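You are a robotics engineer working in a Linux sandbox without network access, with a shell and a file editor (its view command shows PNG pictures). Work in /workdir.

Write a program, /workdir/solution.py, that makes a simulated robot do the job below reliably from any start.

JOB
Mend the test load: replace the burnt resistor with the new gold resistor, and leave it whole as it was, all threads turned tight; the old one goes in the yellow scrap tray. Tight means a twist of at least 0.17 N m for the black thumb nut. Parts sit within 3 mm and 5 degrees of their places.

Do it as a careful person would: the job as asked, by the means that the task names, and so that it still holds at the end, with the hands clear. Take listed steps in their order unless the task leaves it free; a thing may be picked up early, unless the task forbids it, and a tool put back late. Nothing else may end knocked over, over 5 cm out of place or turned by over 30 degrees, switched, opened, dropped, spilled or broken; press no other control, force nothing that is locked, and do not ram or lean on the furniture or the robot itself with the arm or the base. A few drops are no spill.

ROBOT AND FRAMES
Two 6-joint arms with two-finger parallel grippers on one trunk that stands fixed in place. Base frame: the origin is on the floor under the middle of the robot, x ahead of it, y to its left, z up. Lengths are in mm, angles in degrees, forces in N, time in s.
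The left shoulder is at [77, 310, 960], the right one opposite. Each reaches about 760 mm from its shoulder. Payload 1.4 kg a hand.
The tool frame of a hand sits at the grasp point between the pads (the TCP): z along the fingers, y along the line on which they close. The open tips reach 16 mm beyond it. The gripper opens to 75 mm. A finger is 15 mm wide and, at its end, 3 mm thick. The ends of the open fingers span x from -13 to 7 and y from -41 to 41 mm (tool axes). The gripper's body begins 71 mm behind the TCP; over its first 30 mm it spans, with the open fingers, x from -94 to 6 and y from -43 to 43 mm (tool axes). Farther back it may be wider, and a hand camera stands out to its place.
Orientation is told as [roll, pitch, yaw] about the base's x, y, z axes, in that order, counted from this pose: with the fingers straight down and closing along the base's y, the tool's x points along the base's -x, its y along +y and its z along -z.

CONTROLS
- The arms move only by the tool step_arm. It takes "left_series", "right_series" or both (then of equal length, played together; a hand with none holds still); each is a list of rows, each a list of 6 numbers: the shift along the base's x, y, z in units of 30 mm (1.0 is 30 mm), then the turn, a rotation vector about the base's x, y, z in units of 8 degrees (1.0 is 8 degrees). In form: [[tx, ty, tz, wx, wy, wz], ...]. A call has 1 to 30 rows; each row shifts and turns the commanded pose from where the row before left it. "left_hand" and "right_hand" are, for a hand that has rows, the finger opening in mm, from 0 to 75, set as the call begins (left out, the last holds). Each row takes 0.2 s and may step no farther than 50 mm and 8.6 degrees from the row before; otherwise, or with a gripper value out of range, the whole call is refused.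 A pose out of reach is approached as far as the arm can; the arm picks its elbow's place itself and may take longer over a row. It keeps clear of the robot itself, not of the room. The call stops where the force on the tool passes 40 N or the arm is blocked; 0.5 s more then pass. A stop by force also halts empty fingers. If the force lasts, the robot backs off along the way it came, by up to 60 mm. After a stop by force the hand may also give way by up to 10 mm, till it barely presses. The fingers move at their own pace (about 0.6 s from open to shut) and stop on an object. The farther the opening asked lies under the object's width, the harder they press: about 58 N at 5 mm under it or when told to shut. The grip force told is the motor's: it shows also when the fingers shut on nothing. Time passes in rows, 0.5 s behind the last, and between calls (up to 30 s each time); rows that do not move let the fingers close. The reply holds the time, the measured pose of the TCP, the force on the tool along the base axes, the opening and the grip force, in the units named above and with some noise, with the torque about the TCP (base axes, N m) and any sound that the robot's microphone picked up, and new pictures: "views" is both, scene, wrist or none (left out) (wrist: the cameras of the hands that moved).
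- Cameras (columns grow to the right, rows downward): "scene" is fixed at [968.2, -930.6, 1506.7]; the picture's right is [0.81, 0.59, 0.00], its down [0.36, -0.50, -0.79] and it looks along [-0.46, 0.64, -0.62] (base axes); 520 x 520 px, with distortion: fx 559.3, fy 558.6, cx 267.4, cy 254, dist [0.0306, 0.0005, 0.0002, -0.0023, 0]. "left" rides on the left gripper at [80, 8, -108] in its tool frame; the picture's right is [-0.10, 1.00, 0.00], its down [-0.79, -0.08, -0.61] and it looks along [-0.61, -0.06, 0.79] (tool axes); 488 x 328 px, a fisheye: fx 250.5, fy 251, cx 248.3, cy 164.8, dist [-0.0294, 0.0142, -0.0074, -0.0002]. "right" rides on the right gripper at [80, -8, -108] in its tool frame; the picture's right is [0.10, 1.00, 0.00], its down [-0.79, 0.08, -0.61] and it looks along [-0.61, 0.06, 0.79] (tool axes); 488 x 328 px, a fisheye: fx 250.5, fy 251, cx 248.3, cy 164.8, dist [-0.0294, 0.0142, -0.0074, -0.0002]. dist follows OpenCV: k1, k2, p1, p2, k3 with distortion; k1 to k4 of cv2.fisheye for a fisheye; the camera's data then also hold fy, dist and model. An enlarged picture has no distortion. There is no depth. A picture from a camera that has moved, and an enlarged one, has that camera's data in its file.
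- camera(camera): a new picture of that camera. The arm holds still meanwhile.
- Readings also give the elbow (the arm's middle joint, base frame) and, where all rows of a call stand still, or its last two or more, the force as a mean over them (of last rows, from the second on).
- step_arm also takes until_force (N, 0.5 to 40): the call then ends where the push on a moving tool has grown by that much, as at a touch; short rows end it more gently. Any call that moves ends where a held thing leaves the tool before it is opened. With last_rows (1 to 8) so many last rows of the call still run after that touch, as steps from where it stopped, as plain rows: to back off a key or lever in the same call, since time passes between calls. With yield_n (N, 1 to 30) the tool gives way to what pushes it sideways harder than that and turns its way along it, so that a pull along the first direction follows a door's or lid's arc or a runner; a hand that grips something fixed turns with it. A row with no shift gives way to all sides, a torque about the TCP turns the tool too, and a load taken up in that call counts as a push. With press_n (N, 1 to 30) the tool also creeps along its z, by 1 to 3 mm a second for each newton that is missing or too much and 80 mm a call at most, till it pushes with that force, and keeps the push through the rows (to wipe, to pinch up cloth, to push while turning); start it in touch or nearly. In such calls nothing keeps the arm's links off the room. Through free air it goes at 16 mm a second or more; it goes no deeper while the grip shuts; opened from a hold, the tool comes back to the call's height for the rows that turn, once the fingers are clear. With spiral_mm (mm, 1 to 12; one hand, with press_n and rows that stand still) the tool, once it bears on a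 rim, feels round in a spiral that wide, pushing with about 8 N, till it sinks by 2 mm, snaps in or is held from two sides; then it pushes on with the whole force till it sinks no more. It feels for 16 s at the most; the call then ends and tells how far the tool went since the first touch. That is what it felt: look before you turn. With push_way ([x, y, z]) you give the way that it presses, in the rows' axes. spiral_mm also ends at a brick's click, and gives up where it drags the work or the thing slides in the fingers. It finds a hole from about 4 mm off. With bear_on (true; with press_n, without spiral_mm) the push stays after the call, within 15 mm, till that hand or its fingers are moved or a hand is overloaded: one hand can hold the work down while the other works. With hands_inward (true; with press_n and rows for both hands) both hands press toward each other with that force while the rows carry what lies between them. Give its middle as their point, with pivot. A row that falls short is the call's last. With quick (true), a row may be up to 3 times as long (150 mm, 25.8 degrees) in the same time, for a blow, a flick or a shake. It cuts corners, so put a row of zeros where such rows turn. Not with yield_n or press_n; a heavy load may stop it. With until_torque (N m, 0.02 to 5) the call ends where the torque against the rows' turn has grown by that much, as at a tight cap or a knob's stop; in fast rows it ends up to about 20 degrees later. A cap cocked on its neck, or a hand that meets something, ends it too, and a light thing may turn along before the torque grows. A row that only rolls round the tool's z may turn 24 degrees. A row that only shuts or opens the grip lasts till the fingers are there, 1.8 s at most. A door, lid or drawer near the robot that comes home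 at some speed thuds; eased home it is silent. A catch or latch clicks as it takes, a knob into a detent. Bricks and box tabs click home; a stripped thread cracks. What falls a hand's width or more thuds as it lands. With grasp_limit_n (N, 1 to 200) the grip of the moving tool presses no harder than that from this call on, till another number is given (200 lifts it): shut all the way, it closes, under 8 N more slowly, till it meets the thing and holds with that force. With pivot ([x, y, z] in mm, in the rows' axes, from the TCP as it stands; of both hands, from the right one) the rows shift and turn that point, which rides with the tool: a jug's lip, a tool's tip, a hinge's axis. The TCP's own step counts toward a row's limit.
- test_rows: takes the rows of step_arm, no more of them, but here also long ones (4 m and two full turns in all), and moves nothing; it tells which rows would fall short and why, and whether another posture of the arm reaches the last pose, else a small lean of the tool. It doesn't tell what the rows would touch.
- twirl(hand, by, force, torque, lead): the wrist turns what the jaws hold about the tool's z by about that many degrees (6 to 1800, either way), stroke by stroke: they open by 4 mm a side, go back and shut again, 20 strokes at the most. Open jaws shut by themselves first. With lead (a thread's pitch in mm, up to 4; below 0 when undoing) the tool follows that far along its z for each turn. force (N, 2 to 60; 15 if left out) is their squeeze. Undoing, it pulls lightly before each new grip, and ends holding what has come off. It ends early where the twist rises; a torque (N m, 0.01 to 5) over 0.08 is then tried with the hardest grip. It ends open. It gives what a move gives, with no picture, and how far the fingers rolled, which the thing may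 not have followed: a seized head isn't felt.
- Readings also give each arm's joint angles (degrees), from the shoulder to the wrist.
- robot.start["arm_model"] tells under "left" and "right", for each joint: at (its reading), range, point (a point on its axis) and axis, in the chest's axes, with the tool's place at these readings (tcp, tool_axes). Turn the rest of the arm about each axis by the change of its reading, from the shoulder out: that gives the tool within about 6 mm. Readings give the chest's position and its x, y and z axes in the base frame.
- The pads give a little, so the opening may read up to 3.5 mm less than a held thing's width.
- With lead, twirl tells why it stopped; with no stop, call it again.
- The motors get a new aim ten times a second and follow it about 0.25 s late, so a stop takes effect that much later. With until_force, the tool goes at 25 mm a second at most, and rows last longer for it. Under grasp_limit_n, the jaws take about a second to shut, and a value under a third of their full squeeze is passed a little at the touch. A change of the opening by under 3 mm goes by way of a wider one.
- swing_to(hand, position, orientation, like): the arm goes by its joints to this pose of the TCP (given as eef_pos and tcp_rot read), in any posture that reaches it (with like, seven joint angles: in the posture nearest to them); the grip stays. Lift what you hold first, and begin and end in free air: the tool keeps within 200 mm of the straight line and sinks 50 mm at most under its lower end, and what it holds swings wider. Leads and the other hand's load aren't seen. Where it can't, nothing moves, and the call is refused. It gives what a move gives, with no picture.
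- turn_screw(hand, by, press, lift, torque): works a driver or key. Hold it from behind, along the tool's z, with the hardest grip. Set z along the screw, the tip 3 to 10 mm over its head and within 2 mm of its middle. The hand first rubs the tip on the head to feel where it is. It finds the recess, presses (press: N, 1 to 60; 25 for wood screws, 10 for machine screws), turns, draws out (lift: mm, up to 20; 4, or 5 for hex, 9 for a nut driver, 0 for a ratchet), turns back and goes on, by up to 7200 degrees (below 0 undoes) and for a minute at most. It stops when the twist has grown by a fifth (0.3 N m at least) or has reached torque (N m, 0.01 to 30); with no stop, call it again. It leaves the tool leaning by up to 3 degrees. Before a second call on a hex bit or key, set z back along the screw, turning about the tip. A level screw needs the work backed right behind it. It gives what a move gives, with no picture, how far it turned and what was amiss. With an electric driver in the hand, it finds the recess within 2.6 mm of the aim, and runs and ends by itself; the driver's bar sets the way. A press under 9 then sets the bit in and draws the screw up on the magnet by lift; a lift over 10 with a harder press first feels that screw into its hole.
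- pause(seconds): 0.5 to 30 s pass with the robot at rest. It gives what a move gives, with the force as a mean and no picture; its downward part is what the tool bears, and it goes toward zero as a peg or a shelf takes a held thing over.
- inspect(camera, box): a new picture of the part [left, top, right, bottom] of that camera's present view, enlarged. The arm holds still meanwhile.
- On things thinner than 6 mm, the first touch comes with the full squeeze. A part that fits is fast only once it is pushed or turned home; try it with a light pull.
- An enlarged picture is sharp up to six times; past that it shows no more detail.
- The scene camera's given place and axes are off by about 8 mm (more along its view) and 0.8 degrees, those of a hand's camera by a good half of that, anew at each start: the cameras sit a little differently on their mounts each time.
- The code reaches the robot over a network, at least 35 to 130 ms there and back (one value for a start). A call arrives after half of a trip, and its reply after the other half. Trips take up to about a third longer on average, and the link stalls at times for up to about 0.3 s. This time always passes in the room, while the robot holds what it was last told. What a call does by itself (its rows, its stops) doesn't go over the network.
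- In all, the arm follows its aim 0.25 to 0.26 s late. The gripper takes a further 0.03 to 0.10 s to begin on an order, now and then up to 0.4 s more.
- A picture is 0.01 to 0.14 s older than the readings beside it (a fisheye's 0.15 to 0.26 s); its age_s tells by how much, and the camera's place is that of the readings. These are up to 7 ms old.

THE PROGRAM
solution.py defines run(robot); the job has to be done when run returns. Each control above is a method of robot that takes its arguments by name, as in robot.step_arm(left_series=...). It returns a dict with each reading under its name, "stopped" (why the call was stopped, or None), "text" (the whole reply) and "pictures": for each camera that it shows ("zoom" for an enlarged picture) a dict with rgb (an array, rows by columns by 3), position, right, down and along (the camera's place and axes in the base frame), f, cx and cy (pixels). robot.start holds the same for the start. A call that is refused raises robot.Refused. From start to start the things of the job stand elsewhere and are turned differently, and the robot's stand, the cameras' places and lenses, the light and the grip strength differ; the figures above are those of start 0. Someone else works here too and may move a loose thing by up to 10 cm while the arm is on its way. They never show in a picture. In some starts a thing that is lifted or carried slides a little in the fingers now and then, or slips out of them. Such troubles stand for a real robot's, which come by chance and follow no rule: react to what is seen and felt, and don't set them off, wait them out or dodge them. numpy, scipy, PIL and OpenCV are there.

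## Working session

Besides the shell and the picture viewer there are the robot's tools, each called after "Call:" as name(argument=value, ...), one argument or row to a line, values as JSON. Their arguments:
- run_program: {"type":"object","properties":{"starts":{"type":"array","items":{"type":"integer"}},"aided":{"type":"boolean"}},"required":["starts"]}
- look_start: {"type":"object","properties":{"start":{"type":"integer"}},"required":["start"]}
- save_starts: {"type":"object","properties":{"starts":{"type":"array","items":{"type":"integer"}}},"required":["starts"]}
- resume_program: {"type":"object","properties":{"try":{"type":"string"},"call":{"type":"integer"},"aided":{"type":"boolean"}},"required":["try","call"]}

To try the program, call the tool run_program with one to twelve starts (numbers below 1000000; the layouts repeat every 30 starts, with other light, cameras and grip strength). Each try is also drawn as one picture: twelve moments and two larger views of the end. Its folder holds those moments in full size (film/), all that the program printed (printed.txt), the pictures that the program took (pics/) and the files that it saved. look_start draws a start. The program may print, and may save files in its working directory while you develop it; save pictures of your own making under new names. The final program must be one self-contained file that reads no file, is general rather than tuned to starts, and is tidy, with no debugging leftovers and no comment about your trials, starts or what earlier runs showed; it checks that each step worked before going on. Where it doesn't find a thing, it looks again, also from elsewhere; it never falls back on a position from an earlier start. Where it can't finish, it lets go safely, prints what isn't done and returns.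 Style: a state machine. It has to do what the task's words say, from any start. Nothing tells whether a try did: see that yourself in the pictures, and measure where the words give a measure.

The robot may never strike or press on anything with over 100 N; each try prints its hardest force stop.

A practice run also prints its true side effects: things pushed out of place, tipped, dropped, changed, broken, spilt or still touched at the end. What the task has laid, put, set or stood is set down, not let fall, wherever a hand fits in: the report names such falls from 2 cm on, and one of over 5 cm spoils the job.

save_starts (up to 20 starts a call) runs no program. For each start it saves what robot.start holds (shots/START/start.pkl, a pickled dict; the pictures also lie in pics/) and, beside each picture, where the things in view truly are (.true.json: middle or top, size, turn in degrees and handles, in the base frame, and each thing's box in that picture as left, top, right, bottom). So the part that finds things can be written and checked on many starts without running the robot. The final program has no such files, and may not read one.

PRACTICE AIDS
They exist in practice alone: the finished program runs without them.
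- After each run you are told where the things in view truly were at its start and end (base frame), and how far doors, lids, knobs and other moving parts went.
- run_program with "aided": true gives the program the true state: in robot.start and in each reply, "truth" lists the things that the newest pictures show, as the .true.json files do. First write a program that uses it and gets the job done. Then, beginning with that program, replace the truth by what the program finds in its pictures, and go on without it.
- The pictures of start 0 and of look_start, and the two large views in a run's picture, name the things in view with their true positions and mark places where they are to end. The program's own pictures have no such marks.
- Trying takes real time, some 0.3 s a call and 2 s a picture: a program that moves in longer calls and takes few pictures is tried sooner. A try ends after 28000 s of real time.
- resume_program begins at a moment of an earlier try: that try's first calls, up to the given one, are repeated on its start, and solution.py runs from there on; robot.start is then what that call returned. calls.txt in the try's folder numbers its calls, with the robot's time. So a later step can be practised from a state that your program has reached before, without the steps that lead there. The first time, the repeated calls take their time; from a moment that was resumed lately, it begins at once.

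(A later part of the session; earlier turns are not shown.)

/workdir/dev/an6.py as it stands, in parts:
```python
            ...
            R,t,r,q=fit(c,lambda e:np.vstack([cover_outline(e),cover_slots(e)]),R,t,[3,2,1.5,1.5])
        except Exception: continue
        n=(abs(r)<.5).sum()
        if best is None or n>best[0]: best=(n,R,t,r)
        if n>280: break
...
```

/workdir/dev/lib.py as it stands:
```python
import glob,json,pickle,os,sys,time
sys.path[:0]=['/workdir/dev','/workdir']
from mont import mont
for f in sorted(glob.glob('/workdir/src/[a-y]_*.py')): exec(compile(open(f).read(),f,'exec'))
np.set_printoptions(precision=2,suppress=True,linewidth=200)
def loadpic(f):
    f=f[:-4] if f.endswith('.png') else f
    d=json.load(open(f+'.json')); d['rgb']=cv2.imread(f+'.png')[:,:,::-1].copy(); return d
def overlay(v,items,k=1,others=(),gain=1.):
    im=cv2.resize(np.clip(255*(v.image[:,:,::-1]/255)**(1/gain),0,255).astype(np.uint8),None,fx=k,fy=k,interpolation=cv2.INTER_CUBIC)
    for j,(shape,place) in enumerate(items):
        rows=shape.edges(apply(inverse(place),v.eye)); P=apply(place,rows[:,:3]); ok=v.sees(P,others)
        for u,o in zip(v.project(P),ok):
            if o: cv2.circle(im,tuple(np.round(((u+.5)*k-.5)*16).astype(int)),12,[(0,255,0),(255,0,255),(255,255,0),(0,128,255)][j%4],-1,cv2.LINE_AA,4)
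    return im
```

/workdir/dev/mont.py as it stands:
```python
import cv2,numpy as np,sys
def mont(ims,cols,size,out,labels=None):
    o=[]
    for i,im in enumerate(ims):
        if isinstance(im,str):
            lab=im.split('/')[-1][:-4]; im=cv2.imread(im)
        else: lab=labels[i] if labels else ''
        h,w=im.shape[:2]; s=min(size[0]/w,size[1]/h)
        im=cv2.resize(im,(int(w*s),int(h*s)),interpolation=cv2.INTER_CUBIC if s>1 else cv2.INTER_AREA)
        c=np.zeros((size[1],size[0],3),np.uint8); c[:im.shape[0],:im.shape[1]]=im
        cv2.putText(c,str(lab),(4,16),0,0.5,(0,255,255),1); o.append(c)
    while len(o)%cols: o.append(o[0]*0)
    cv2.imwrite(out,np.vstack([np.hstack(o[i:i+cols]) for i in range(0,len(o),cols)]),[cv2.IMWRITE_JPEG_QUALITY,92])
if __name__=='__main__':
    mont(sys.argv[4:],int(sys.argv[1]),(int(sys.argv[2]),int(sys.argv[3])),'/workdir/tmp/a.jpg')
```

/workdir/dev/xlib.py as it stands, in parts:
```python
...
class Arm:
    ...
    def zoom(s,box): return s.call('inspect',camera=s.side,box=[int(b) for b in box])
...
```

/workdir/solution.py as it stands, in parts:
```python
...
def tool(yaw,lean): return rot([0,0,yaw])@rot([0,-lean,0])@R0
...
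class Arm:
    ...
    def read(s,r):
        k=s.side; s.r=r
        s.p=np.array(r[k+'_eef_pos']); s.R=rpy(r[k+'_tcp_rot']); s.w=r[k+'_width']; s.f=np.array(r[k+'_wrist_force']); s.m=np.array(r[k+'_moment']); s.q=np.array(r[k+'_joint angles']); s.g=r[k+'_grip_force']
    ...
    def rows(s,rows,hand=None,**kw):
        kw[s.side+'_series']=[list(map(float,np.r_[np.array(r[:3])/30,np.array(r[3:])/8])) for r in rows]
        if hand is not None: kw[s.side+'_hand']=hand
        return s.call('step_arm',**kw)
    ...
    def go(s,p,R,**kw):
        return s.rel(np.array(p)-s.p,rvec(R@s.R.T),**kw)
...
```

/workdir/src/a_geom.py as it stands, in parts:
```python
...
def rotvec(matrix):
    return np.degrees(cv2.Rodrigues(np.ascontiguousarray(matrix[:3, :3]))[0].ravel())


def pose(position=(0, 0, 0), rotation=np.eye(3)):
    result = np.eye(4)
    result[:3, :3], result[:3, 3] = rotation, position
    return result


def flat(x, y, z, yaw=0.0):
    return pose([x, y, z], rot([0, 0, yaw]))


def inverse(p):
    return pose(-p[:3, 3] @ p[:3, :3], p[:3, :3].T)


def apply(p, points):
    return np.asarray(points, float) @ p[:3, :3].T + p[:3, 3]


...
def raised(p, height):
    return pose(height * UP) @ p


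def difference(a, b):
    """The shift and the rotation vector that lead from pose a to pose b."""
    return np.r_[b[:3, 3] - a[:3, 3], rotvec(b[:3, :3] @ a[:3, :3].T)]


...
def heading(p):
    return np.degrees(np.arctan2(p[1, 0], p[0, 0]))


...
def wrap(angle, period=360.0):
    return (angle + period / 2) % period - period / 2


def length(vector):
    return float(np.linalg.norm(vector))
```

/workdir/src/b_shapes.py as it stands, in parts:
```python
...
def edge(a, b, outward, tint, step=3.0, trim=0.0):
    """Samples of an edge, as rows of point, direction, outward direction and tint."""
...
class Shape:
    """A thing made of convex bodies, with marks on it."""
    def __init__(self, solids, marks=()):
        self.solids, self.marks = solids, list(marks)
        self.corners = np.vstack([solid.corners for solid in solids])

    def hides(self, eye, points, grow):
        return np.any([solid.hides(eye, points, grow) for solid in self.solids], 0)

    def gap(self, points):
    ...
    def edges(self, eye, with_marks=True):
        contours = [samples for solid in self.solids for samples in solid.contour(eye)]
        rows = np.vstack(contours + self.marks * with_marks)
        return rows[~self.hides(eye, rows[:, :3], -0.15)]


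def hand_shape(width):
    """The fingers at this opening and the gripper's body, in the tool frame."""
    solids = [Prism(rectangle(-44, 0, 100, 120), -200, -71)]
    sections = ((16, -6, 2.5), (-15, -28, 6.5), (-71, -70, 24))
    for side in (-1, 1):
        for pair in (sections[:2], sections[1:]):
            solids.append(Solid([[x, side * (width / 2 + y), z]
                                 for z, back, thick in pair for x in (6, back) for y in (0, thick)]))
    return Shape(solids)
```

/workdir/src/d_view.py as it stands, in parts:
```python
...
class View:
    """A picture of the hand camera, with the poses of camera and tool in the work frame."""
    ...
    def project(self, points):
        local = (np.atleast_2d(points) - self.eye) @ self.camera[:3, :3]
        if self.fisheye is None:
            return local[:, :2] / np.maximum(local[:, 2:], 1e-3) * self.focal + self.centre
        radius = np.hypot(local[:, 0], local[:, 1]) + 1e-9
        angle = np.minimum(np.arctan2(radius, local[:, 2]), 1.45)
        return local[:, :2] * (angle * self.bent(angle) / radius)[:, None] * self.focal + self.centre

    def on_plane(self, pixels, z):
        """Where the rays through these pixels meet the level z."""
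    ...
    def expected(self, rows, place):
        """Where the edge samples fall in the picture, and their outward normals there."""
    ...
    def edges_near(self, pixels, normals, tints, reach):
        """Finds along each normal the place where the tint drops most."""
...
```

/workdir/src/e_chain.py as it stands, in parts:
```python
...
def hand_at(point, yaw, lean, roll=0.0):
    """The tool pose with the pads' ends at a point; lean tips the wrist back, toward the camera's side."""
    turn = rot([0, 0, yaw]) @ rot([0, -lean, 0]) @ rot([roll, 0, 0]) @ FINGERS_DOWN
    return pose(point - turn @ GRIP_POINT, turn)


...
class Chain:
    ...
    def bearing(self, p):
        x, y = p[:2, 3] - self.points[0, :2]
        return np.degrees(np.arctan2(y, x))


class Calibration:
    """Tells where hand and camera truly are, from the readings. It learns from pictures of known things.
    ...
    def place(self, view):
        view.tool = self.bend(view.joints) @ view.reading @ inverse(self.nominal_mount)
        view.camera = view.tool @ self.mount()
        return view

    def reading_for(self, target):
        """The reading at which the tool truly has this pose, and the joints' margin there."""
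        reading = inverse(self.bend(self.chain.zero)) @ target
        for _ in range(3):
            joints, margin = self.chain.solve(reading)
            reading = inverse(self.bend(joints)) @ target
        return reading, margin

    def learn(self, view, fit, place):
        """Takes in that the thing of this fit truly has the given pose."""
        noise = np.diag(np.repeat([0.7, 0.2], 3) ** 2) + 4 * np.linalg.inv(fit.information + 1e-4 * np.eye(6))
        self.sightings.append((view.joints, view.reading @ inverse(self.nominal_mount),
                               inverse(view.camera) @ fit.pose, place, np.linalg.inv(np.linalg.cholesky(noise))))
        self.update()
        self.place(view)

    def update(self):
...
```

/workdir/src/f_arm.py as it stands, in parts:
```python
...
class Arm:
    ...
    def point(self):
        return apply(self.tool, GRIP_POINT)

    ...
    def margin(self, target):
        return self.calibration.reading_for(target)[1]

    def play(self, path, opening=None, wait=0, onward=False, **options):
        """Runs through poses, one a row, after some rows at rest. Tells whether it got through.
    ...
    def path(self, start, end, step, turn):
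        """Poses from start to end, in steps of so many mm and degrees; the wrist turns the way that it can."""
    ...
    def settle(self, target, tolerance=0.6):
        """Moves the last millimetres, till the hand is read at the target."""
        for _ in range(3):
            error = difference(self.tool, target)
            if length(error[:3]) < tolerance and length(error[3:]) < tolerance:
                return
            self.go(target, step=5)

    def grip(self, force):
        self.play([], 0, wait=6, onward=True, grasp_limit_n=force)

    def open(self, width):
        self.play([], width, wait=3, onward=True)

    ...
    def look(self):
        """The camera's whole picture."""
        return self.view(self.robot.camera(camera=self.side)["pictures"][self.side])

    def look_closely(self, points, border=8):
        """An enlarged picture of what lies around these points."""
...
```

```bash
cd /workdir; cat > dev/an9.py <<'EOF'
import sys; sys.path.insert(0,'/workdir/dev')
from lib import *
KIN={1:[-4.55,-3.46,-1.88],5:[-2.97,3.53,2.41],10:[7.16,-1.2,-1.54],13:[5.09,0.44,-1.62]}
data=[]
for s in KIN:
    st=pickle.load(open(f'shots/{s}/start.pkl','rb')); cal=Calibration(st,'left')
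    L=pickle.load(open(f'runs/009_start{s}/log.pkl','rb'))
    fs=sorted(glob.glob(f'runs/009_start{s}/pics/*zoom.png'))[-3:]
    reads=[L[i-1][2] for i,l in enumerate(L) if l[0]=='inspect'][-3:]
    for f,rd in zip(fs,reads):
        v=View(loadpic(f),cal.chain.zero,0); v.camera=cal.nominal_mount; v.tool=pose([0,0,-900])
        # silhouette
        t=(v.image*np.array(TEAL)).sum(2); lum=v.image.mean(2)
        m=((t<18)&(lum<110)).astype(np.uint8); m=cv2.morphologyEx(m,cv2.MORPH_OPEN,np.ones((3,3)))
        data.append((s,v,rd['left_width'],m))
ims=[]
for s,v,w,m in data:
    im=v.image[:,:,::-1].astype(np.uint8).copy()
    cs,_=cv2.findContours(m,cv2.RETR_LIST,cv2.CHAIN_APPROX_NONE); cv2.drawContours(im,cs,-1,(0,0,255),1)
    ims.append(im)
    # tips: extreme along tool 'up' direction in picture
    P=np.argwhere(m)[:,::-1].astype(float)
    c=v.camera; rays=np.c_[(P-v.centre)/v.focal,np.ones(len(P))]@c[:3,:3].T
    a=np.degrees(np.arctan2(-rays[:,0],rays[:,2])); b=rays[:,1]/np.hypot(rays[:,0],rays[:,2])
    mid=(-c[1,3]+KIN[s][1])/145
    out=[]
    for side in(-1,1):
        k=(np.abs(b-mid-side*(w/2+1.2)/145)<.05) if w>5 else np.abs(b-mid)<.05
        a0=np.sort(a[k])[3]
        row=[]
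        for d in (.15,.5,1,2,3):
            j=k&(np.abs(a-a0-d)<.04); row.append((b[j].min()*145,b[j].max()*145))
        out.append((a0,np.array(row)))
    print(s,w,'a',round(out[0][0],2),round(out[1][0],2),'L',out[0][1][:3].ravel(),'R',out[1][1][:3].ravel(), 'sepO',(out[1][1][:,1]-out[0][1][:,0])[:3])
mont([ims[i][150:330,:] for i in (0,1,2,9,10,11)],2,(780,290),'tmp/a.jpg')
EOF
python3 dev/an9.py
```

```text
1 60.2 a 32.61 32.73 L [-43.49 -40.96 -44.3  -40.68 -45.34 -40.44] R [20.28 22.85 20.22 23.3  20.3  24.08] sepO [66.34 67.61 69.42]
1 24.1 a 32.58 32.63 L [-25.26 -22.59 -25.79 -22.57 -26.61 -22.51] R [2.03 4.55 1.96 5.   1.95 5.44] sepO [29.8  30.79 32.05]
1 0.0 a 32.61 32.61 L [-11.81  -8.82 -12.23  -8.53 -12.86  -8.19] R [-11.81  -8.82 -12.23  -8.53 -12.86  -8.19] sepO [2.99 3.7  4.67]
5 60.0 a 30.95 31.0 L [-35.89 -33.74 -36.69 -33.1  -37.55 -33.05] R [26.33 28.72 26.12 29.51 26.04 30.29] sepO [64.6  66.21 67.84]
5 23.9 a 30.93 30.93 L [-18.09 -15.52 -18.6  -15.42 -19.43 -15.71] R [ 8.55 10.97  8.49 11.59  8.48 12.12] sepO [29.05 30.2  31.55]
5 0.0 a 30.93 30.93 L [-5.08 -1.94 -5.6  -1.49 -6.14 -1.07] R [-5.08 -1.94 -5.6  -1.49 -6.14 -1.07] sepO [3.14 4.1  5.07]
10 59.9 a 29.19 29.3 L [-44.81 -41.95 -45.64 -41.85 -46.88 -41.49] R [22.38 25.1  22.15 25.73 21.92 26.51] sepO [69.91 71.37 73.39]
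10 23.6 a 29.21 29.24 L [-25.63 -22.72 -26.16 -22.88 -27.1  -23.09] R [3.14 5.9  3.07 6.44 3.06 6.96] sepO [31.53 32.6  34.06]
10 0.3 a 29.2 29.2 L [-11.37  -8.14 -11.89  -7.69 -12.53  -7.28] R [-11.37  -8.14 -11.89  -7.69 -12.53  -7.28] sepO [3.23 4.2  5.25]
13 60.1 a 30.94 30.93 L [-43.56 -40.86 -44.37 -40.58 -45.42 -40.35] R [23.3  26.2  23.07 26.66 23.   27.61] sepO [69.75 71.03 73.03]
13 24.1 a 30.88 30.86 L [-24.31 -21.57 -24.93 -21.37 -25.68 -21.23] R [4.26 6.95 4.2  7.49 4.1  8.09] sepO [31.26 32.43 33.77]
13 0.0 a 30.86 30.86 L [-10.29  -7.05 -10.81  -6.51 -11.35  -6.17] R [-10.29  -7.05 -10.81  -6.51 -11.35  -6.17] sepO [3.24 4.29 5.18]
```

```bash
cd /workdir; cat > dev/an10.py <<'EOF'
import sys; sys.path.insert(0,'/workdir/dev')
from lib import *
T={1:[-2.1,-2.3,-4.3],5:[-.2,4.1,.8],10:[8.7,-1.3,-6.1],13:[5.0,-.3,-7.8]}; T={k:np.array(v) for k,v in T.items()}
data=[]
for s in T:
    st=pickle.load(open(f'shots/{s}/start.pkl','rb')); cal=Calibration(st,'left')
    for f,w in zip(sorted(glob.glob(f'runs/009_start{s}/pics/*zoom.png'))[-3:],(60,24)):
        v=View(loadpic(f),cal.chain.zero,0); v.camera=cal.nominal_mount; v.tool=pose([0,0,-900]); data.append((s,v,w))
TINT=(.3,-.65,-.65)
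def ed(a,b,o,n):
    return edge(a,b,o,TINT,length(np.array(b)-a)/n)
def fingers(w,x):
    E=[]
    for s in(-1,1):
        y=s*w/2
        E.append(ed([5,y+s*.8,16],[5,y+s*2.2,16],[1,0,1],6))
        E.append(ed([6,y+s*x[0],13],[6,y+s*x[1],-2],[0,s,0],10))
        E.append(ed([3,y+s*x[2],16],[-4,y+s*x[3],16],[0,-s,0],5))
        E.append(ed([-8,y+s*x[4],13],[-16,y+s*x[5],1.5],[0,-s,0],5))
    return np.vstack(E)
x=np.array([3.3,5.5,0,0,0,0.])
for reach in [8,6,4,3,2,2]:
    M=[]
    for s,v,w in data:
        E=fingers(w,x); px,n=v.expected(E,pose(T[s])); q,ok=v.edges_near(px,n,E[:,9:],reach*v.focal[0]/1200+1); M.append((q,n,ok&(px>3).all(1)&(px<484).all(1)))
    def res(z):
        return np.concatenate([((v.project(fingers(w,z[:6])[:,:3]+z[6:].reshape(4,3)[list(T).index(s)])-q)*n).sum(1)*ok*1000/v.focal[0] for (s,v,w),(q,n,ok) in zip(data,M)])
    r=least_squares(res,np.r_[x,np.concatenate(list(T.values()))],loss='cauchy',f_scale=max(reach/4,.5)); x=r.x[:6]; T=dict(zip(T,r.x[6:].reshape(4,3)))
print(x,np.median(abs(r.fun)),np.percentile(abs(r.fun),90),T)
print(r.fun.reshape(8,-1)[:2].round(1))
EOF
python3 dev/an10.py
```

```text
[ 2.89  5.57  0.18  0.18  0.1  -0.17] 0.2936460781842166 1.7065231205585416 {1: array([-2.56, -2.63, -2.42]), 5: array([-1.22,  4.05,  3.52]), 10: array([ 7.64, -1.86, -3.92]), 13: array([ 4.2 , -0.16, -5.37])}
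[[ 1.3  1.  -0.3 -1.3 -1.7 -1.9 -0.1 -0.2 -0.1 -0.2 -0.1 -0.2 -0.2 -0.2 -0.2 -0.2  0.1  0.1  0.2  0.2  0.3  0.2  0.  -0.1 -0.4 -0.5 -0.   0.   2.4  0.7  0.3  0.3 -0.   0.   0.1  0.2  0.2  0.4  0.4
   0.6  0.7  0.7  0.3  0.2  0.2  0.3  0.2 -0.  -0.2 -0.2 -0.2 -0.4]
 [ 2.3  2.1 -0.1 -0.7 -0.9 -0.8  0.2  0.1  0.  -0.   0.  -0.1 -0.1 -0.2  0.   0.  -0.8 -0.7 -0.7 -0.6 -0.6 -0.5 -0.3 -0.2  0.   0.  -0.   2.5  0.5  0.  -0.1  0.1 -1.8 -1.7 -1.7 -1.6 -1.5 -1.4 -1.4
  -1.3 -1.2 -1.1 -0.3 -0.4 -0.2  0.  -0.2 -0.2  0.1  0.3  0.6  0. ]]
```

```bash
cd /workdir; cat > dev/an10.py <<'EOF'
import sys; sys.path.insert(0,'/workdir/dev')
from lib import *
T={1:[-2.1,-2.3,-4.3],5:[-.2,4.1,.8],10:[8.7,-1.3,-6.1],13:[5.0,-.3,-7.8]}; T={k:np.array(v) for k,v in T.items()}
data=[]
for s in T:
    st=pickle.load(open(f'shots/{s}/start.pkl','rb')); cal=Calibration(st,'left')
    for f,w in zip(sorted(glob.glob(f'runs/009_start{s}/pics/*zoom.png'))[-3:],(60,)):
        v=View(loadpic(f),cal.chain.zero,0); v.camera=cal.nominal_mount; v.tool=pose([0,0,-900]); data.append((s,v,w))
TINT=(.3,-.65,-.65)
def ed(a,b,o,n):
    return edge(a,b,o,TINT,length(np.array(b)-a)/n)
def fingers(w,x):
    E=[]
    for s in(-1,1):
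        y=s*w/2
        E.append(ed([x[6],y+s*1.1,16],[x[6],y+s*2.0,16],[1,0,1],6))
        E.append(ed([6,y+s*x[0],13],[6,y+s*x[1],-2],[0,s,0],10))
        E.append(ed([3,y+s*x[2],16],[-4,y+s*x[3],16],[0,-s,0],5))
        E.append(ed([-8,y+s*x[4],13],[-16,y+s*x[5],1.5],[0,-s,0],5))
    return np.vstack(E)
x=np.array([3.3,5.5,0,0,0,0.,5])
T0=dict(T)
for reach in [8,6,4,3,2,2]:
    M=[]
    for s,v,w in data:
        E=fingers(w,x); px,n=v.expected(E,pose(T[s])); q,ok=v.edges_near(px,n,E[:,9:],reach*v.focal[0]/1200+1); M.append((q,n,ok&(px>3).all(1)&(px<484).all(1)))
    def res(z):
        return np.r_[np.concatenate([((v.project(fingers(w,z[:7])[:,:3]+z[7:].reshape(4,3)[list(T).index(s)])-q)*n).sum(1)*ok*1000/v.focal[0] for (s,v,w),(q,n,ok) in zip(data,M)]),
          3*(z[7:].reshape(4,3)-np.array(list(T0.values()))).mean(0)]
    r=least_squares(res,np.r_[x,np.concatenate(list(T.values()))],loss='soft_l1',f_scale=max(reach/4,.5)); x=r.x[:7]; T=dict(zip(T,r.x[7:].reshape(4,3)))
print(x,np.median(abs(r.fun)),np.percentile(abs(r.fun),90),T)
print(r.fun[:-3].reshape(4,-1).round(1))
class S(Shape):
    def __init__(s,m): s.m=m
    def edges(s,eye,k=True): return s.m
F=S(fingers(60,x))
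for s,v,w in data:
    fits=[v.fit(F,pose(d*np.array([-.52,0,.86])),[8,8,8,.01,.01,.01],search=14,reach=3) for d in(-14,-7,0,7,14)]
    print(s,[(f.pose[:3,3].round(1),round(f.support,2)) for f in fits])
EOF
python3 dev/an10.py
```

```text
[ 2.56  5.21 -0.29 -0.27 -0.32 -0.68  5.52] 0.2057378217706895 0.7389354184209677 {1: array([-1.59, -2.51, -4.48]), 5: array([-0.25,  4.09,  1.21]), 10: array([ 8.54, -1.75, -6.15]), 13: array([ 5.18, -0.06, -7.76])}
[[-0.6 -0.7 -0.8 -0.7 -0.6 -0.3 -0.2 -0.2 -0.2 -0.2 -0.2 -0.2 -0.4 -0.3 -0.3 -0.5 -0.4 -0.4 -0.4 -0.4 -0.4  0.1  0.  -0.  -0.3 -0.2  1.7  1.5  1.4  1.5  1.6  1.8 -0.1 -0.   0.   0.1  0.2  0.2  0.3
   0.4  0.5  0.4  0.3  0.3  0.3  0.2  0.1 -0.   0.1  0.1  0.1  0.3]
 [-0.2 -0.4 -0.5 -0.4 -0.3 -0.  -0.1 -0.1 -0.1 -0.1 -0.2 -0.2 -0.2 -0.1 -0.3 -0.2 -0.2 -0.2 -0.2 -0.3 -0.3 -0.1 -0.1 -0.1 -0.1  0.   0.6  0.4  0.3  0.3  0.4  0.7 -0.   0.1  0.1  0.1  0.1  0.3  0.2
   0.   0.   0.   0.2  0.2  0.1  0.2  0.   0.   0.1  0.  -0.2  0.1]
 [-0.5 -0.8 -0.9 -0.8 -0.7 -0.5 -0.  -0.  -0.  -0.1 -0.1  0.1  0.   0.  -0.   0.  -0.2 -0.1 -0.1  0.   0.1  0.3  0.3 -0.1 -0.1 -0.2  1.4  1.2  1.2  1.2  1.3  1.5  0.3  0.3  0.1  0.  -0.  -0.1 -0.2
  -0.2 -0.4 -0.5  0.2 -0.  -0.  -0.1 -0.2 -0.4 -0.2 -0.1  0.   0.2]
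 [ 0.5  0.2 -0.  -0.1  0.   0.2 -0.1  0.1  0.2  0.3  0.4  0.6  0.9  1.3  2.   0.   0.7  0.7  0.7  0.7  0.6  0.5  0.4 -0.1 -0.3  0.  -0.7 -0.8 -0.8 -0.6 -0.5 -0.1 -0.1 -0.2 -0.3 -0.3 -0.4  0.1  0.7
   0.1 -0.1 -0.2 -0.6 -0.5  0.   0.   0.  -0.5  0.   0.   0.2  0.4]]
1 [(array([-1.6, -2.5, -4.4]), 0.88), (array([-1.6, -2.5, -4.4]), 0.88), (array([-1.6, -2.5, -4.4]), 0.88), (array([-1.6, -2.5, -4.4]), 0.88), (array([-10.7,  -0. ,  10.4]), 0.37)]
5 [(array([ 10. ,   0.4, -16.4]), 0.31), (array([-0.2,  4.1,  1.2]), 1.0), (array([-0.2,  4.1,  1.2]), 1.0), (array([-0.2,  4.1,  1.2]), 1.0), (array([-0.2,  4.1,  1.2]), 1.0)]
10 [(array([ 8.6, -1.8, -6.1]), 0.88), (array([ 8.6, -1.8, -6.1]), 0.88), (array([ 8.6, -1.8, -6.1]), 0.88), (array([-1.4, -7.9, 12.8]), 0.52), (array([-1.4, -7.9, 12.9]), 0.52)]
13 [(array([ 5.2, -0.1, -7.8]), 0.86), (array([ 5.2, -0.1, -7.8]), 0.84), (array([ 3. , -1.3, -4.1]), 0.55), (array([-2.6, -4.4,  5.3]), 0.48), (array([-4.9, -5.7,  9.2]), 0.5)]
```

```bash
cd /workdir && python3 - <<'EOF'
s=open('src/b_shapes.py').read()
s=s.replace('''        self.corners = np.vstack([solid.corners for solid in solids])

    def hides(self, eye, points, grow):
        return np.any([solid.hides(eye, points, grow) for solid in self.solids], 0)
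''','''        self.corners = np.vstack([solid.corners for solid in solids] + [rows[:, :3] for rows in marks])

    def hides(self, eye, points, grow):
        return np.any([np.zeros(len(points), bool)] + [solid.hides(eye, points, grow) for solid in self.solids], 0)
''')
s=s.replace('rows = np.vstack(contours + self.marks * with_marks)','rows = np.vstack(contours + (self.marks if with_marks or not contours else []))')
s=s.replace('''    return Shape(solids)

''','''    return Shape(solids)


def fingertip_shape(width):
    """The edges that the camera sees of the fingers' ends, in the tool frame."""
    lines = (((5.5, 1.1, 16), (5.5, 2.0, 16), (1, 0, 1), .15), ((6, 2.56, 13), (6, 5.21, -2), (0, 1, 0), 1.5),
             ((3, -.28, 16), (-4, -.28, 16), (0, -1, 0), 1.4), ((-8, -.32, 13), (-16, -.68, 1.5), (0, -1, 0), 2.8))
    half = np.array([0, width / 2, 0])
    return Shape([], [edge((a + half) * mirror, (b + half) * mirror, np.multiply(out, mirror), (.3, -.65, -.65), step)
                      for a, b, out, step in lines for mirror in ((1, 1, 1), (1, -1, 1))])

''')
open('src/b_shapes.py','w').write(s)
EOF
cat > dev/dbg.py <<'EOF'
# ---- dev-only logging
import pickle as _pk, time as _tm
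DBG={'views':[],'calls':[],'fits':[]}
class _Spy:
    def __init__(s,r): s._r=r; s.n=0; s.last=r.start
    def __getattr__(s,k):
        a=getattr(s._r,k)
        if not callable(a) or k=='Refused': return a
        def f(**kw):
            r=a(**kw); s.n+=1; s.last=r
            if 'truth' in r: DBG['truth']=r['truth']
            DBG['n']=s.n; DBG['clock']=r.get('clock',DBG.get('clock'))
            DBG['calls'].append((k,kw,{a:b for a,b in r.items() if a!='pictures'}))
            if r.get('stopped'): say('STOP',r['stopped'][:150])
            for l in r.get('text','').split('\n'):
                if 'sound' in l or 'heard' in l: say('SOUND',l[:120])
            return r
        return f
_log=open('log.txt','w')
def say(*a):
    np.set_printoptions(precision=2,suppress=True,linewidth=200)
    print(f"[{DBG.get('n',0)} {DBG.get('clock',0)}]",*[round(float(x),2) if isinstance(x,(float,np.floating)) else x for x in a],file=_log,flush=True)
_view=Arm.view
def _v(self,picture):
    v=_view(self,picture)
    if picture is not self.robot.start['pictures'][self.side]:
        v.n=DBG.get('n',0)
        DBG['views'].append(dict(n=v.n,joints=v.joints,width=self.width,camera=v.camera,tool=v.tool,numbers=self.calibration.numbers.copy(),origin=self.calibration.origin.copy(),truth=DBG.get('truth')))
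    return v
Arm.view=_v
_fit=View.fit
def _f(self,shape,guess,*a,**k):
    r=_fit(self,shape,guess,*a,**k)
    name=[n for n,s in globals().items() if s is shape and n.isupper()]; name=name[0] if name else '?'
    DBG['fits'].append((getattr(self,'n',0),name,guess,r.pose,r.support,r.count,self.camera.copy()))
    say('  fit',name,r.pose[:3,3],rotvec(r.pose),'d',difference(guess,r.pose)[:3],'sup',r.support,r.count)
    return r
View.fit=_f
def true(name): return [t for t in DBG.get('truth',[]) if t['name']==name]
_run=run
def run(robot):
    try: _run(_Spy(robot))
    finally: _pk.dump(DBG,open('dbg.pkl','wb'))
EOF
cat > dev/s1.py <<'EOF'
def red_mask(image):
    r, g, b = cv2.GaussianBlur(image, (0, 0), .8).transpose(2, 0, 1)
    return (r > 1.7 * g) & (r > 1.7 * b) & (r > 50)

class Job:
    def __init__(s, robot):
        s.robot=robot; s.arm=Arm(robot,'left')
        s.cover=flat(0,0,COVER_SEAT); s.nuts={1:flat(0,STUD_Y,NUT_SEAT),-1:flat(0,-STUD_Y,NUT_SEAT)}
    def make_room(s):
        o=Arm(s.robot,'right')
        if o.point[1]>-200: o.go(pose([230,-300,o.tool[2,3]],FINGERS_DOWN))
    def find_case(s):
        a=s.arm; h=a.point[2]; spot=np.array([330,150,h])
        for k in range(5):
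            a.go(hand_at(spot,0,6),opening=0); v=a.look()
            n,lab,stats,_=cv2.connectedComponentsWithStats(cv2.morphologyEx(red_mask(v.image).astype(np.uint8),cv2.MORPH_CLOSE,np.ones((3,3))))
            px=np.argwhere(lab==1+np.argmax(stats[1:,4]))[:,::-1]
            c,size,ang=cv2.minAreaRect(v.on_plane(px,v.eye[2]-300)[:,:2].astype(np.float32))
            g=flat(*(v.eye+(np.r_[c,v.eye[2]-300]-v.eye)*176/max(size)),wrap(ang+(90 if size[0]>size[1] else 0),180))
            f=v.fit(COVER,g,[20,20,30,6,6,6],reach=12); f=v.fit(COVER,f.pose,[20,20,30,6,6,6],search=10,reach=3)
            if f.support>.85 and f.count>250: break
            spot=np.r_[g[:2,3]+[-30,40],h]
        cal=a.calibration
        cal.origin=inverse(flat(*(f.pose[:3,3]-COVER_SEAT*UP),heading(f.pose)))
        old=v.camera; cal.place(v); f=f._replace(pose=v.camera@inverse(old)@f.pose)
        cal.learn(v,f,s.cover)
    def sight(s,search=8,learn=True):
        a=s.arm; v=a.look()
        f=v.fit(COVER,s.cover,[6,6,6,2,2,2],[(NUT,p) for p in s.nuts.values()],search=search,reach=4)
        if f.support>.75 and f.count>100:
            cam=v.camera; a.calibration.learn(v,f,s.cover); f=f._replace(pose=v.camera@inverse(cam)@f.pose)
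            say('learnt; left',difference(s.cover,f.pose))
        return v,f
    def fingers(s):
        a=s.arm; cal=a.calibration
        p=np.array([-45,165,60.]); a.go(hand_at(p+[0,0,50],-15,5),hand_at(p,-15,5),opening=60)
        F=fingertip_shape(60); v=a.look_closely(apply(a.tool,F.corners),20)
        v.camera=cal.nominal_mount; v.tool=np.eye(4); v.hand=Shape([])
        f=max([v.fit(F,pose(d*np.array([-.52,0,.86])),[8,8,8,.4,.4,.4],search=14) for d in(-18,-12,-6,0,6,12,18)],key=lambda f:f.count)
        cal.mean[12:15]=GRIP_POINT-apply(f.pose,GRIP_POINT); cal.spread[12:15]=.1; cal.numbers[12:15]=cal.mean[12:15]; cal.update(); say('mount',cal.mean[12:15],f.support)
    def stroke(s,point):
        a=s.arm; b=a.bearing(point); best=None
        for lean in (20,24,28,32,36):
            ends=[]
            for sg in(-1,1):
                k=0
                while k<100 and a.margin(hand_at(point,b+sg*(k+10),lean))>7: k+=10
                ends.append(sg*k)
            if best is None or min(ends[1]-ends[0],180)>best[2]-best[1]+10:
                ex=max(ends[1]-ends[0]-180,0)/2; best=(lean,b+ends[0]+ex,b+ends[1]-ex)
        say('stroke',best); return best
    def see_nut(s,k):
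        a=s.arm; v,f=s.sight(4); g=f.pose@inverse(s.cover)@s.nuts[k]
        z=a.look_closely(apply(g,NUT.corners),10); z.camera,z.tool=v.camera,v.tool
        n=z.fit(NUT,g,[2,2,3,.1,.1,.1],search=4,reach=2)
        say('nut rel cover',(s.cover@inverse(f.pose)@n.pose)[:3,3],'grip rel nut',apply(v.tool,GRIP_POINT)-n.pose[:3,3],[t['centre'] for t in true('black thumb nut')])
        return v,f,n
    def unscrew(s,k):
        a=s.arm; P=s.nuts[k][:3,3]+10.5*UP; lean,lo,hi=s.stroke(P); yaws=[hi,(lo+hi)/2,lo]
        a.go(hand_at(P+45*UP,yaws[1],lean),opening=44); s.sight(10)
        a.go(hand_at(P+30*UP,yaws[0],lean)); s.sight(10)
        seen=[]
        for y in yaws:
            a.go(hand_at(P+10*UP,y,lean)); v,f,n=s.see_nut(k); seen.append((v,inverse(v.camera)@n.pose,inverse(v.camera)@f.pose@inverse(s.cover)@s.nuts[k]))
        C=np.array([np.r_[(a.calibration.place(v).camera@r)[:2,3],(v.camera@c)[2,3]] for v,r,c in seen]); say('centres',C.ravel())
        poly=np.polyfit(yaws,C,2); n=int(np.ceil((hi-lo)/22)); span=hi-lo
        def at(y,h): return hand_at(np.array([y*y,y,1])@poly+(10.5+h)*UP,y,lean)
        a.go(at(lo,0),step=5); a.settle(at(lo,0)); s.see_nut(k); a.aim=a.calibration.reading_for(at(lo,0))[0]
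        turned=0; i=0
        while True:
            h=min(turned/360,6); h2=min((turned+span)/360,6)
            a.play([at(y,z) for y,z in np.linspace([lo,h],[hi,h2],n+1)[1:]],0,wait=5,onward=True,quick=True,grasp_limit_n=40 if i<1 else 16)
            turned+=span; i+=1; say('turned',turned,'w',a.width,a.squeeze,'F',a.force,a.moment,'err',difference(at(hi,h2),a.tool))
            if turned>=6.2*360: break
            a.play([at(y,h2) for y in np.linspace(hi,lo,n+1)[1:]],40,wait=2,onward=True,quick=True)
            s.nuts[k][2,3]=NUT_SEAT+h2
            if i in(1,4,8,11): s.see_nut(k)
        a.go(at(hi,30),step=5,onward=True); say('lifted',a.width,[t['centre'] for t in true('black thumb nut')])
        def held():
            g=flat(*(a.point-10.5*UP)); z=a.look_closely(apply(g,NUT.corners),10); f=z.fit(NUT,g,[2,2,3,1,1,1],search=4,reach=2); say('in hand',f.pose[:3,3]-a.point); return f
        held()
        spot=np.array([-50,130+(40 if k<0 else 0)+20,BOARD_TOP+10.5]); y=a.bearing(spot)
        a.go(hand_at(P+35*UP,yaws[1],lean)); held(); a.go(hand_at(spot+80*UP,y,lean)); v=a.look(); v.fit(BOARD,np.eye(4),[5,5,5,2,2,2],[(CASE,np.eye(4)),(COVER,s.cover)],search=6)
        a.go(hand_at(spot+10*UP,y,lean)); held(); v=a.look(); v.fit(BOARD,np.eye(4),[5,5,5,2,2,2],[(CASE,np.eye(4)),(COVER,s.cover)],search=6)
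        for j in range(6):
            a.go(hand_at(spot+(8-2*j)*UP,y,lean),step=2,onward=True); say('down',8-2*j,a.point-spot,a.force)
        a.open(40); s.nuts[k]=flat(*(spot-10.5*UP)); held(); a.go(hand_at(spot+90*UP,y,lean))
    def tour(s,poses):
        a=s.arm
        for p,y,l in poses:
            a.go(hand_at(np.array(p,float),y,l)); a.look(); a.look_closely(CASE.corners,5)
    def run(s):
        a=s.arm
        s.make_room(); s.find_case()
        for p,y,l in [([-20,40,170],-10,8),([-10,60,130],-70,15),([-30,-10,130],0,20)]:
            a.go(hand_at(np.array(p,float),y,l)); s.sight(20)
        s.fingers(); a.go(raised(a.tool,70)); s.sight(10)
        s.unscrew(1); s.unscrew(-1); say('cal',a.calibration.numbers)
        # cover
        H=np.array([0,0,68.]); a.go(hand_at(H+40*UP,0,22),opening=72); s.sight(); a.go(hand_at(H,0,22),step=8); a.settle(hand_at(H,0,22)); s.sight(); a.look_closely(apply(s.cover,COVER.solids[1].corners),10)
        a.grip(40); say('cover',a.width); s.cover=s.cover.copy(); rel=inverse(a.tool)@s.cover
        for h in (5,15,50):
            a.go(hand_at(H+h*UP,0,22),step=5,onward=True); v=a.look(); f=v.fit(COVER,a.tool@rel,[3,3,3,3,3,3],search=4); a.look_closely(CASE.corners,5); say('cover',a.width,a.force)
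        spot=np.array([-70,380,16.]); a.go(hand_at(spot+100*UP,0,22)); a.look(); a.go(hand_at(spot+10*UP,0,22)); v=a.look(); f=v.fit(COVER,a.tool@rel,[3,3,3,3,3,3],search=4)
        for j in range(7):
            a.go(hand_at(spot+(8-2*j)*UP,0,22),step=2,onward=True); say('down',8-2*j,a.point-spot,a.force)
        a.open(72); a.go(raised(a.tool,100))
        s.tour([([-20,40,170],-10,8),([0,0,110],0,20),([0,0,110],-45,20),([0,0,110],-90,25)])
        H=np.array([0,0,45.]); a.go(hand_at(H+30*UP,-90,25),opening=56); a.look(); a.go(hand_at(H,-90,25),step=8); a.settle(hand_at(H,-90,25)); a.look(); a.look_closely(CASE.corners,5)
        a.grip(40); say('sink',a.width)
        for h in (8,20,30,50):
            a.go(hand_at(H+h*UP,-90,25),step=5,onward=True); a.look(); a.look_closely(np.array([[-25,50,36],[25,50,36],[-25,90,52+h],[25,90,52+h]]),5); say('sink',a.width,a.force)
        spot=np.array([15,380,9.]); a.go(hand_at(spot+100*UP,-90,15)); a.look(); a.go(hand_at(spot+10*UP,-90,25)); a.look()
        for j in range(7):
            a.go(hand_at(spot+(8-2*j)*UP,-90,25),step=2,onward=True); say('down',8-2*j,a.point-spot,a.force)
        a.open(56); a.look(); a.go(raised(a.tool,100)); a.look()
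        s.tour([([-20,40,170],-10,8),([0,0,110],0,10),([0,0,110],-45,20),([0,0,110],-90,25),([0,0,70],0,22)])
        H=np.array([0,0,31.]); a.go(hand_at(H+25*UP,0,22),opening=32); a.look(); a.look_closely(apply(flat(0,0,16),RESISTOR.corners),25)
        a.go(hand_at(H,0,22),step=5); a.look_closely(apply(flat(0,0,16),RESISTOR.corners),25); a.grip(25); say('burnt',a.width)
        a.go(hand_at(H+60*UP,0,22),step=8,onward=True); a.look(); a.look_closely(apply(flat(0,0,76),RESISTOR.corners),25)
        s.tour([([20,0,130],0,10),([20,0,130],-60,20)])
def run(robot): Job(robot).run()
EOF
cat src/[a-f]_*.py dev/s1.py dev/dbg.py > solution.py; python3 -c "import ast;ast.parse(open('solution.py').read())"
```

```text
(no output)
```

Call:
run_program(
  starts=[4,28,14],
  aided=true,
)

```text
start 4: the program crashed; ended at 12 s after 12 calls; force stops 0; side effects: none; picture: runs/010_start4/film.png
truly, at the start (base frame, mm): black heat sink middle [510.0, 150.0, 844.0], turned -90.0 degrees; red vented cover middle [510.0, 150.0, 864.0], turned -90.0 degrees; gold resistor middle [510.0, 192.0, 826.0], turned -90.0 degrees; gold resistor middle [430.0, 177.0, 818.0], turned 30.0 degrees; gold resistor middle [510.0, 108.0, 826.0], turned -90.0 degrees; black thumb nut middle [510.0, 222.0, 863.0], turned -90.0 degrees; black thumb nut middle [510.0, 78.0, 863.0], turned -90.0 degrees; burnt resistor middle [510.0, 150.0, 826.0], turned -90.0 degrees; scrap tray top [510.0, -25.0, 812.0], turned -90.0 degrees; test load leaflet middle [488.0, -409.0, 933.0], turned -91.0 degrees; test load case middle [510.0, 150.0, 835.0], turned -90.0 degrees; teal kit board middle [500.0, 150.0, 806.0], turned -90.0 degrees; flux pen middle [626.0, -235.0,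 806.0], turned -88.0 degrees; yellow scrap tray middle [510.0, -25.0, 821.0], turned -90.0 degrees; blue heat mat middle [700.0, -235.0, 801.0], turned -90.0 degrees; blue repair board middle [705.0, -235.0, 804.0], turned -90.0 degrees
truly, at the end (base frame, mm): black heat sink middle [510.0, 150.0, 844.0], turned -90.0 degrees; red vented cover middle [510.0, 150.0, 864.0], turned -90.0 degrees; gold resistor middle [510.0, 192.0, 826.0], turned -90.0 degrees; gold resistor middle [430.0, 177.0, 818.0], turned 30.0 degrees; gold resistor middle [510.0, 108.0, 826.0], turned -90.0 degrees; black thumb nut middle [510.0, 222.0, 863.0], turned -90.0 degrees; black thumb nut middle [510.0, 78.0, 863.0], turned -90.0 degrees; burnt resistor middle [510.0, 150.0, 826.0], turned -90.0 degrees; scrap tray top [510.0, -25.0, 812.0], turned -90.0 degrees; test load case middle [510.0, 150.0, 835.0], turned -90.0 degrees; teal kit board middle [500.0, 150.0, 806.0], turned -90.0 degrees; test load leaflet middle [488.0, -409.0, 933.0], turned -91.0 degrees; coin cell marked C middle [665.0, 378.0, 802.0], turned 30.0 degrees; coin cell marked B middle [653.0, 414.0, 802.0], turned 30.0 degrees; coin cell marked A middle [665.0, 450.0, 802.0], turned 30.0 degrees; bronze pocket drive middle [770.0, 440.0, 804.0], turned -78.0 degrees
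Traceback (most recent call last):
  File "solution.py", line 749, in run
    try: _run(_Spy(robot))
         ~~~~^^^^^^^^^^^^^
  File "solution.py", line 707, in run
    def run(robot): Job(robot).run()
                    ~~~~~~~~~~~~~~^^
  File "solution.py", line 682, in run
    s.fingers(); a.go(raised(a.tool,70)); s.sight(10)
    ~~~~~~~~~^^
  File "solution.py", line 623, in fingers
    v.camera=cal.nominal_mount; v.tool=np.eye(4); v.hand=Shape([])
                                                         ~~~~~^^^^
  File "solution.py", line 168, in __init__
    self.corners = np.vstack([solid.corners for solid in solids] + [rows[:, :3] for rows in marks])
                   ~~~~~~~~~^^^^^^^^^^^^^^^^^^^^^^^^^^^^^^^^^^^^^^^^^^^^^^^^^^^^^^^^^^^^^^^^^^^^^^^
ValueError: need at least one array to concatenate

start 28: the program crashed; ended at 11 s after 10 calls; force stops 0; side effects: none; picture: runs/010_start28/film.png
truly, at the start (base frame, mm): black heat sink middle [460.0, 50.0, 844.0], turned -90.0 degrees; red vented cover middle [460.0, 50.0, 864.0], turned -90.0 degrees; gold resistor middle [460.0, 92.0, 826.0], turned -90.0 degrees; gold resistor middle [373.0, -40.0, 818.0], turned 178.0 degrees; gold resistor middle [460.0, 8.0, 826.0], turned -90.0 degrees; black thumb nut middle [460.0, 122.0, 863.0], turned -90.0 degrees; black thumb nut middle [460.0, -22.0, 863.0], turned -90.0 degrees; burnt resistor middle [460.0, 50.0, 826.0], turned -90.0 degrees; scrap tray top [460.0, -125.0, 812.0], turned -90.0 degrees; test load leaflet middle [429.0, -474.0, 933.0], turned -91.0 degrees; yellow scrap tray middle [460.0, -125.0, 821.0], turned -90.0 degrees; flux pen middle [576.0, -335.0, 806.0], turned -88.0 degrees; test load case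 middle [460.0, 50.0, 835.0], turned -90.0 degrees; teal kit board middle [450.0, 50.0, 806.0], turned -90.0 degrees; blue heat mat middle [650.0, -335.0, 801.0], turned -90.0 degrees; flux brush middle [631.0, -203.0, 806.0], turned -10.0 degrees
truly, at the end (base frame, mm): black heat sink middle [460.0, 50.0, 844.0], turned -90.0 degrees; red vented cover middle [460.0, 50.0, 864.0], turned -90.0 degrees; gold resistor middle [460.0, 92.0, 826.0], turned -90.0 degrees; gold resistor middle [373.0, -40.0, 818.0], turned 178.0 degrees; gold resistor middle [460.0, 8.0, 826.0], turned -90.0 degrees; black thumb nut middle [460.0, 122.0, 863.0], turned -90.0 degrees; black thumb nut middle [460.0, -22.0, 863.0], turned -90.0 degrees; burnt resistor middle [460.0, 50.0, 826.0], turned -90.0 degrees; scrap tray top [460.0, -125.0, 812.0], turned -90.0 degrees; test load case middle [460.0, 50.0, 835.0], turned -90.0 degrees; teal kit board middle [450.0, 50.0, 806.0], turned -90.0 degrees; test load leaflet middle [429.0, -474.0, 933.0], turned -91.0 degrees; coin cell marked C middle [615.0, 278.0, 802.0], turned 30.0 degrees; coin cell marked B middle [603.0, 314.0, 802.0], turned 30.0 degrees; yellow scrap tray middle [460.0, -125.0, 821.0], turned -90.0 degrees; coin cell marked A middle [615.0, 350.0, 802.0], turned 30.0 degrees
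Traceback (most recent call last):
  File "solution.py", line 749, in run
    try: _run(_Spy(robot))
         ~~~~^^^^^^^^^^^^^
  File "solution.py", line 707, in run
    def run(robot): Job(robot).run()
                    ~~~~~~~~~~~~~~^^
  File "solution.py", line 682, in run
    s.fingers(); a.go(raised(a.tool,70)); s.sight(10)
    ~~~~~~~~~^^
  File "solution.py", line 623, in fingers
    v.camera=cal.nominal_mount; v.tool=np.eye(4); v.hand=Shape([])
                                                         ~~~~~^^^^
  File "solution.py", line 168, in __init__
    self.corners = np.vstack([solid.corners for solid in solids] + [rows[:, :3] for rows in marks])
                   ~~~~~~~~~^^^^^^^^^^^^^^^^^^^^^^^^^^^^^^^^^^^^^^^^^^^^^^^^^^^^^^^^^^^^^^^^^^^^^^^
ValueError: need at least one array to concatenate

start 14: the program crashed; ended at 11 s after 10 calls; force stops 0; side effects: none; picture: runs/010_start14/film.png
truly, at the start (base frame, mm): black heat sink middle [360.0, 100.0, 844.0], turned -90.0 degrees; red vented cover middle [360.0, 100.0, 864.0], turned -90.0 degrees; gold resistor middle [260.0, 123.0, 817.0], turned -94.0 degrees; black thumb nut middle [360.0, 172.0, 863.0], turned -90.0 degrees; black thumb nut middle [360.0, 28.0, 863.0], turned -90.0 degrees; burnt resistor middle [360.0, 100.0, 826.0], turned -90.0 degrees; scrap tray top [360.0, -75.0, 812.0], turned -90.0 degrees; flux pen middle [476.0, -285.0, 806.0], turned -88.0 degrees; blue heat mat middle [550.0, -285.0, 801.0], turned -90.0 degrees; blue repair board middle [555.0, -285.0, 804.0], turned -90.0 degrees; flux brush middle [531.0, -153.0, 806.0], turned -10.0 degrees; clogged fume filter middle [680.0, -272.0, 882.0], turned -90.0 degrees; test load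 leaflet middle [344.0, -421.0, 933.0], turned -90.0 degrees; soldering iron cord middle [608.0, -453.0, 807.0]; fume fan middle [700.0, -272.0, 869.0], turned -90.0 degrees; alcohol dispenser middle [640.0, -135.0, 842.0], turned -90.0 degrees
truly, at the end (base frame, mm): black heat sink middle [360.0, 100.0, 844.0], turned -90.0 degrees; red vented cover middle [360.0, 100.0, 864.0], turned -90.0 degrees; gold resistor middle [360.0, 142.0, 826.0], turned -90.0 degrees; gold resistor middle [260.0, 123.0, 817.0], turned -94.0 degrees; gold resistor middle [360.0, 58.0, 826.0], turned -90.0 degrees; black thumb nut middle [360.0, 172.0, 863.0], turned -90.0 degrees; black thumb nut middle [360.0, 28.0, 863.0], turned -90.0 degrees; burnt resistor middle [360.0, 100.0, 826.0], turned -90.0 degrees; scrap tray top [360.0, -75.0, 812.0], turned -90.0 degrees; flux pen middle [476.0, -285.0, 806.0], turned -88.0 degrees; blue heat mat middle [550.0, -285.0, 801.0], turned -90.0 degrees; blue repair board middle [555.0, -285.0, 804.0], turned -90.0 degrees; flux brush middle [531.0, -153.0, 806.0], turned -10.0 degrees; test load case middle [360.0, 100.0, 835.0], turned -90.0 degrees; teal kit board middle [350.0, 100.0, 806.0], turned -90.0 degrees; clogged fume filter middle [680.0, -272.0, 882.0], turned -90.0 degrees
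Traceback (most recent call last):
  File "solution.py", line 749, in run
    try: _run(_Spy(robot))
         ~~~~^^^^^^^^^^^^^
  File "solution.py", line 707, in run
    def run(robot): Job(robot).run()
                    ~~~~~~~~~~~~~~^^
  File "solution.py", line 682, in run
    s.fingers(); a.go(raised(a.tool,70)); s.sight(10)
    ~~~~~~~~~^^
  File "solution.py", line 623, in fingers
    v.camera=cal.nominal_mount; v.tool=np.eye(4); v.hand=Shape([])
                                                         ~~~~~^^^^
  File "solution.py", line 168, in __init__
    self.corners = np.vstack([solid.corners for solid in solids] + [rows[:, :3] for rows in marks])
                   ~~~~~~~~~^^^^^^^^^^^^^^^^^^^^^^^^^^^^^^^^^^^^^^^^^^^^^^^^^^^^^^^^^^^^^^^^^^^^^^^
ValueError: need at least one array to concatenate
```

```bash
cd /workdir && python3 - <<'EOF'
s=open('src/b_shapes.py').read()
s=s.replace('''np.vstack([solid.corners for solid in solids] + [rows[:, :3] for rows in marks])''','''np.vstack([np.zeros((0, 3))] + ([s.corners for s in solids] or [m[:, :3] for m in marks]))''')
open('src/b_shapes.py','w').write(s)
s=open('dev/dbg.py').read()
s=s.replace('''    finally: _pk''','''    except Exception:
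        import traceback; t=traceback.format_exc(); say(t); print('CRASH',t[-300:])
    finally: _pk''')
open('dev/dbg.py','w').write(s)
EOF
cat src/[a-f]_*.py dev/s1.py dev/dbg.py > solution.py; cat runs/010_start4/log.txt runs/010_start14/log.txt
```

```text
[2 1.0]   fit COVER [709.73 227.99 663.07] [ -3.41   7.33 -90.89] d [-2.46 -2.91  4.12] sup 0.29 129
[2 1.0]   fit COVER [707.48 224.85 665.43] [ -5.66   5.38 -93.7 ] d [-2.25 -3.14  2.36] sup 0.29 124
[4 2.4]   fit COVER [514.9  158.05 845.84] [ 1.1   1.   -1.52] d [ 1.55 -0.84 -3.36] sup 0.96 384
[4 2.4]   fit COVER [514.9  158.05 845.83] [ 1.09  0.99 -1.52] d [ 0. -0. -0.] sup 0.96 384
[6 4.0]   fit COVER [ 1.73 -0.01 52.41] [ 0.05 -0.33  0.24] d [ 1.73 -0.01  0.41] sup 1.0 413
[6 4.0] learnt; left [ 0.3  -0.02 -0.19  0.01 -0.12  0.11]
[8 6.8]   fit COVER [-1.39 -0.64 51.54] [ 0.12 -0.12 -0.12] d [-1.39 -0.64 -0.46] sup 0.77 287
[8 6.8] learnt; left [-0.05 -0.07 -0.17  0.01 -0.04 -0.07]
[10 9.9]   fit COVER [ 3.23 -1.21 55.34] [ 0.23 -0.13  0.5 ] d [ 3.23 -1.21  3.34] sup 0.96 374
[10 9.9] learnt; left [-0.06  0.05  1.08  0.03 -0.05  0.08]
[2 1.0]   fit COVER [368.57  98.59 853.3 ] [ 1.56 -1.52 -2.17] d [-1.44 -0.23 -0.34] sup 0.98 439
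[2 1.0]   fit COVER [368.57  98.59 853.3 ] [ 1.56 -1.52 -2.17] d [ 0. -0. -0.] sup 0.98 439
[4 2.4]   fit COVER [-0.04 -0.73 52.59] [ 0.12 -0.04  0.07] d [-0.04 -0.73  0.59] sup 1.0 419
[4 2.4] learnt; left [-0.03 -0.04  0.14  0.05 -0.    0.01]
[6 5.2]   fit COVER [-0.52 -0.94 52.18] [ 0.35 -1.43  0.21] d [-0.52 -0.94  0.18] sup 0.99 376
[6 5.2] learnt; left [-0.04 -0.1  -0.1   0.02 -0.29  0.07]
[8 8.3]   fit COVER [ 1.12 -1.89 54.37] [-0.03 -0.04  0.51] d [ 1.12 -1.89  2.37] sup 0.98 383
[8 8.3] learnt; left [ 0.06 -0.28  0.29 -0.01  0.04  0.2 ]
```

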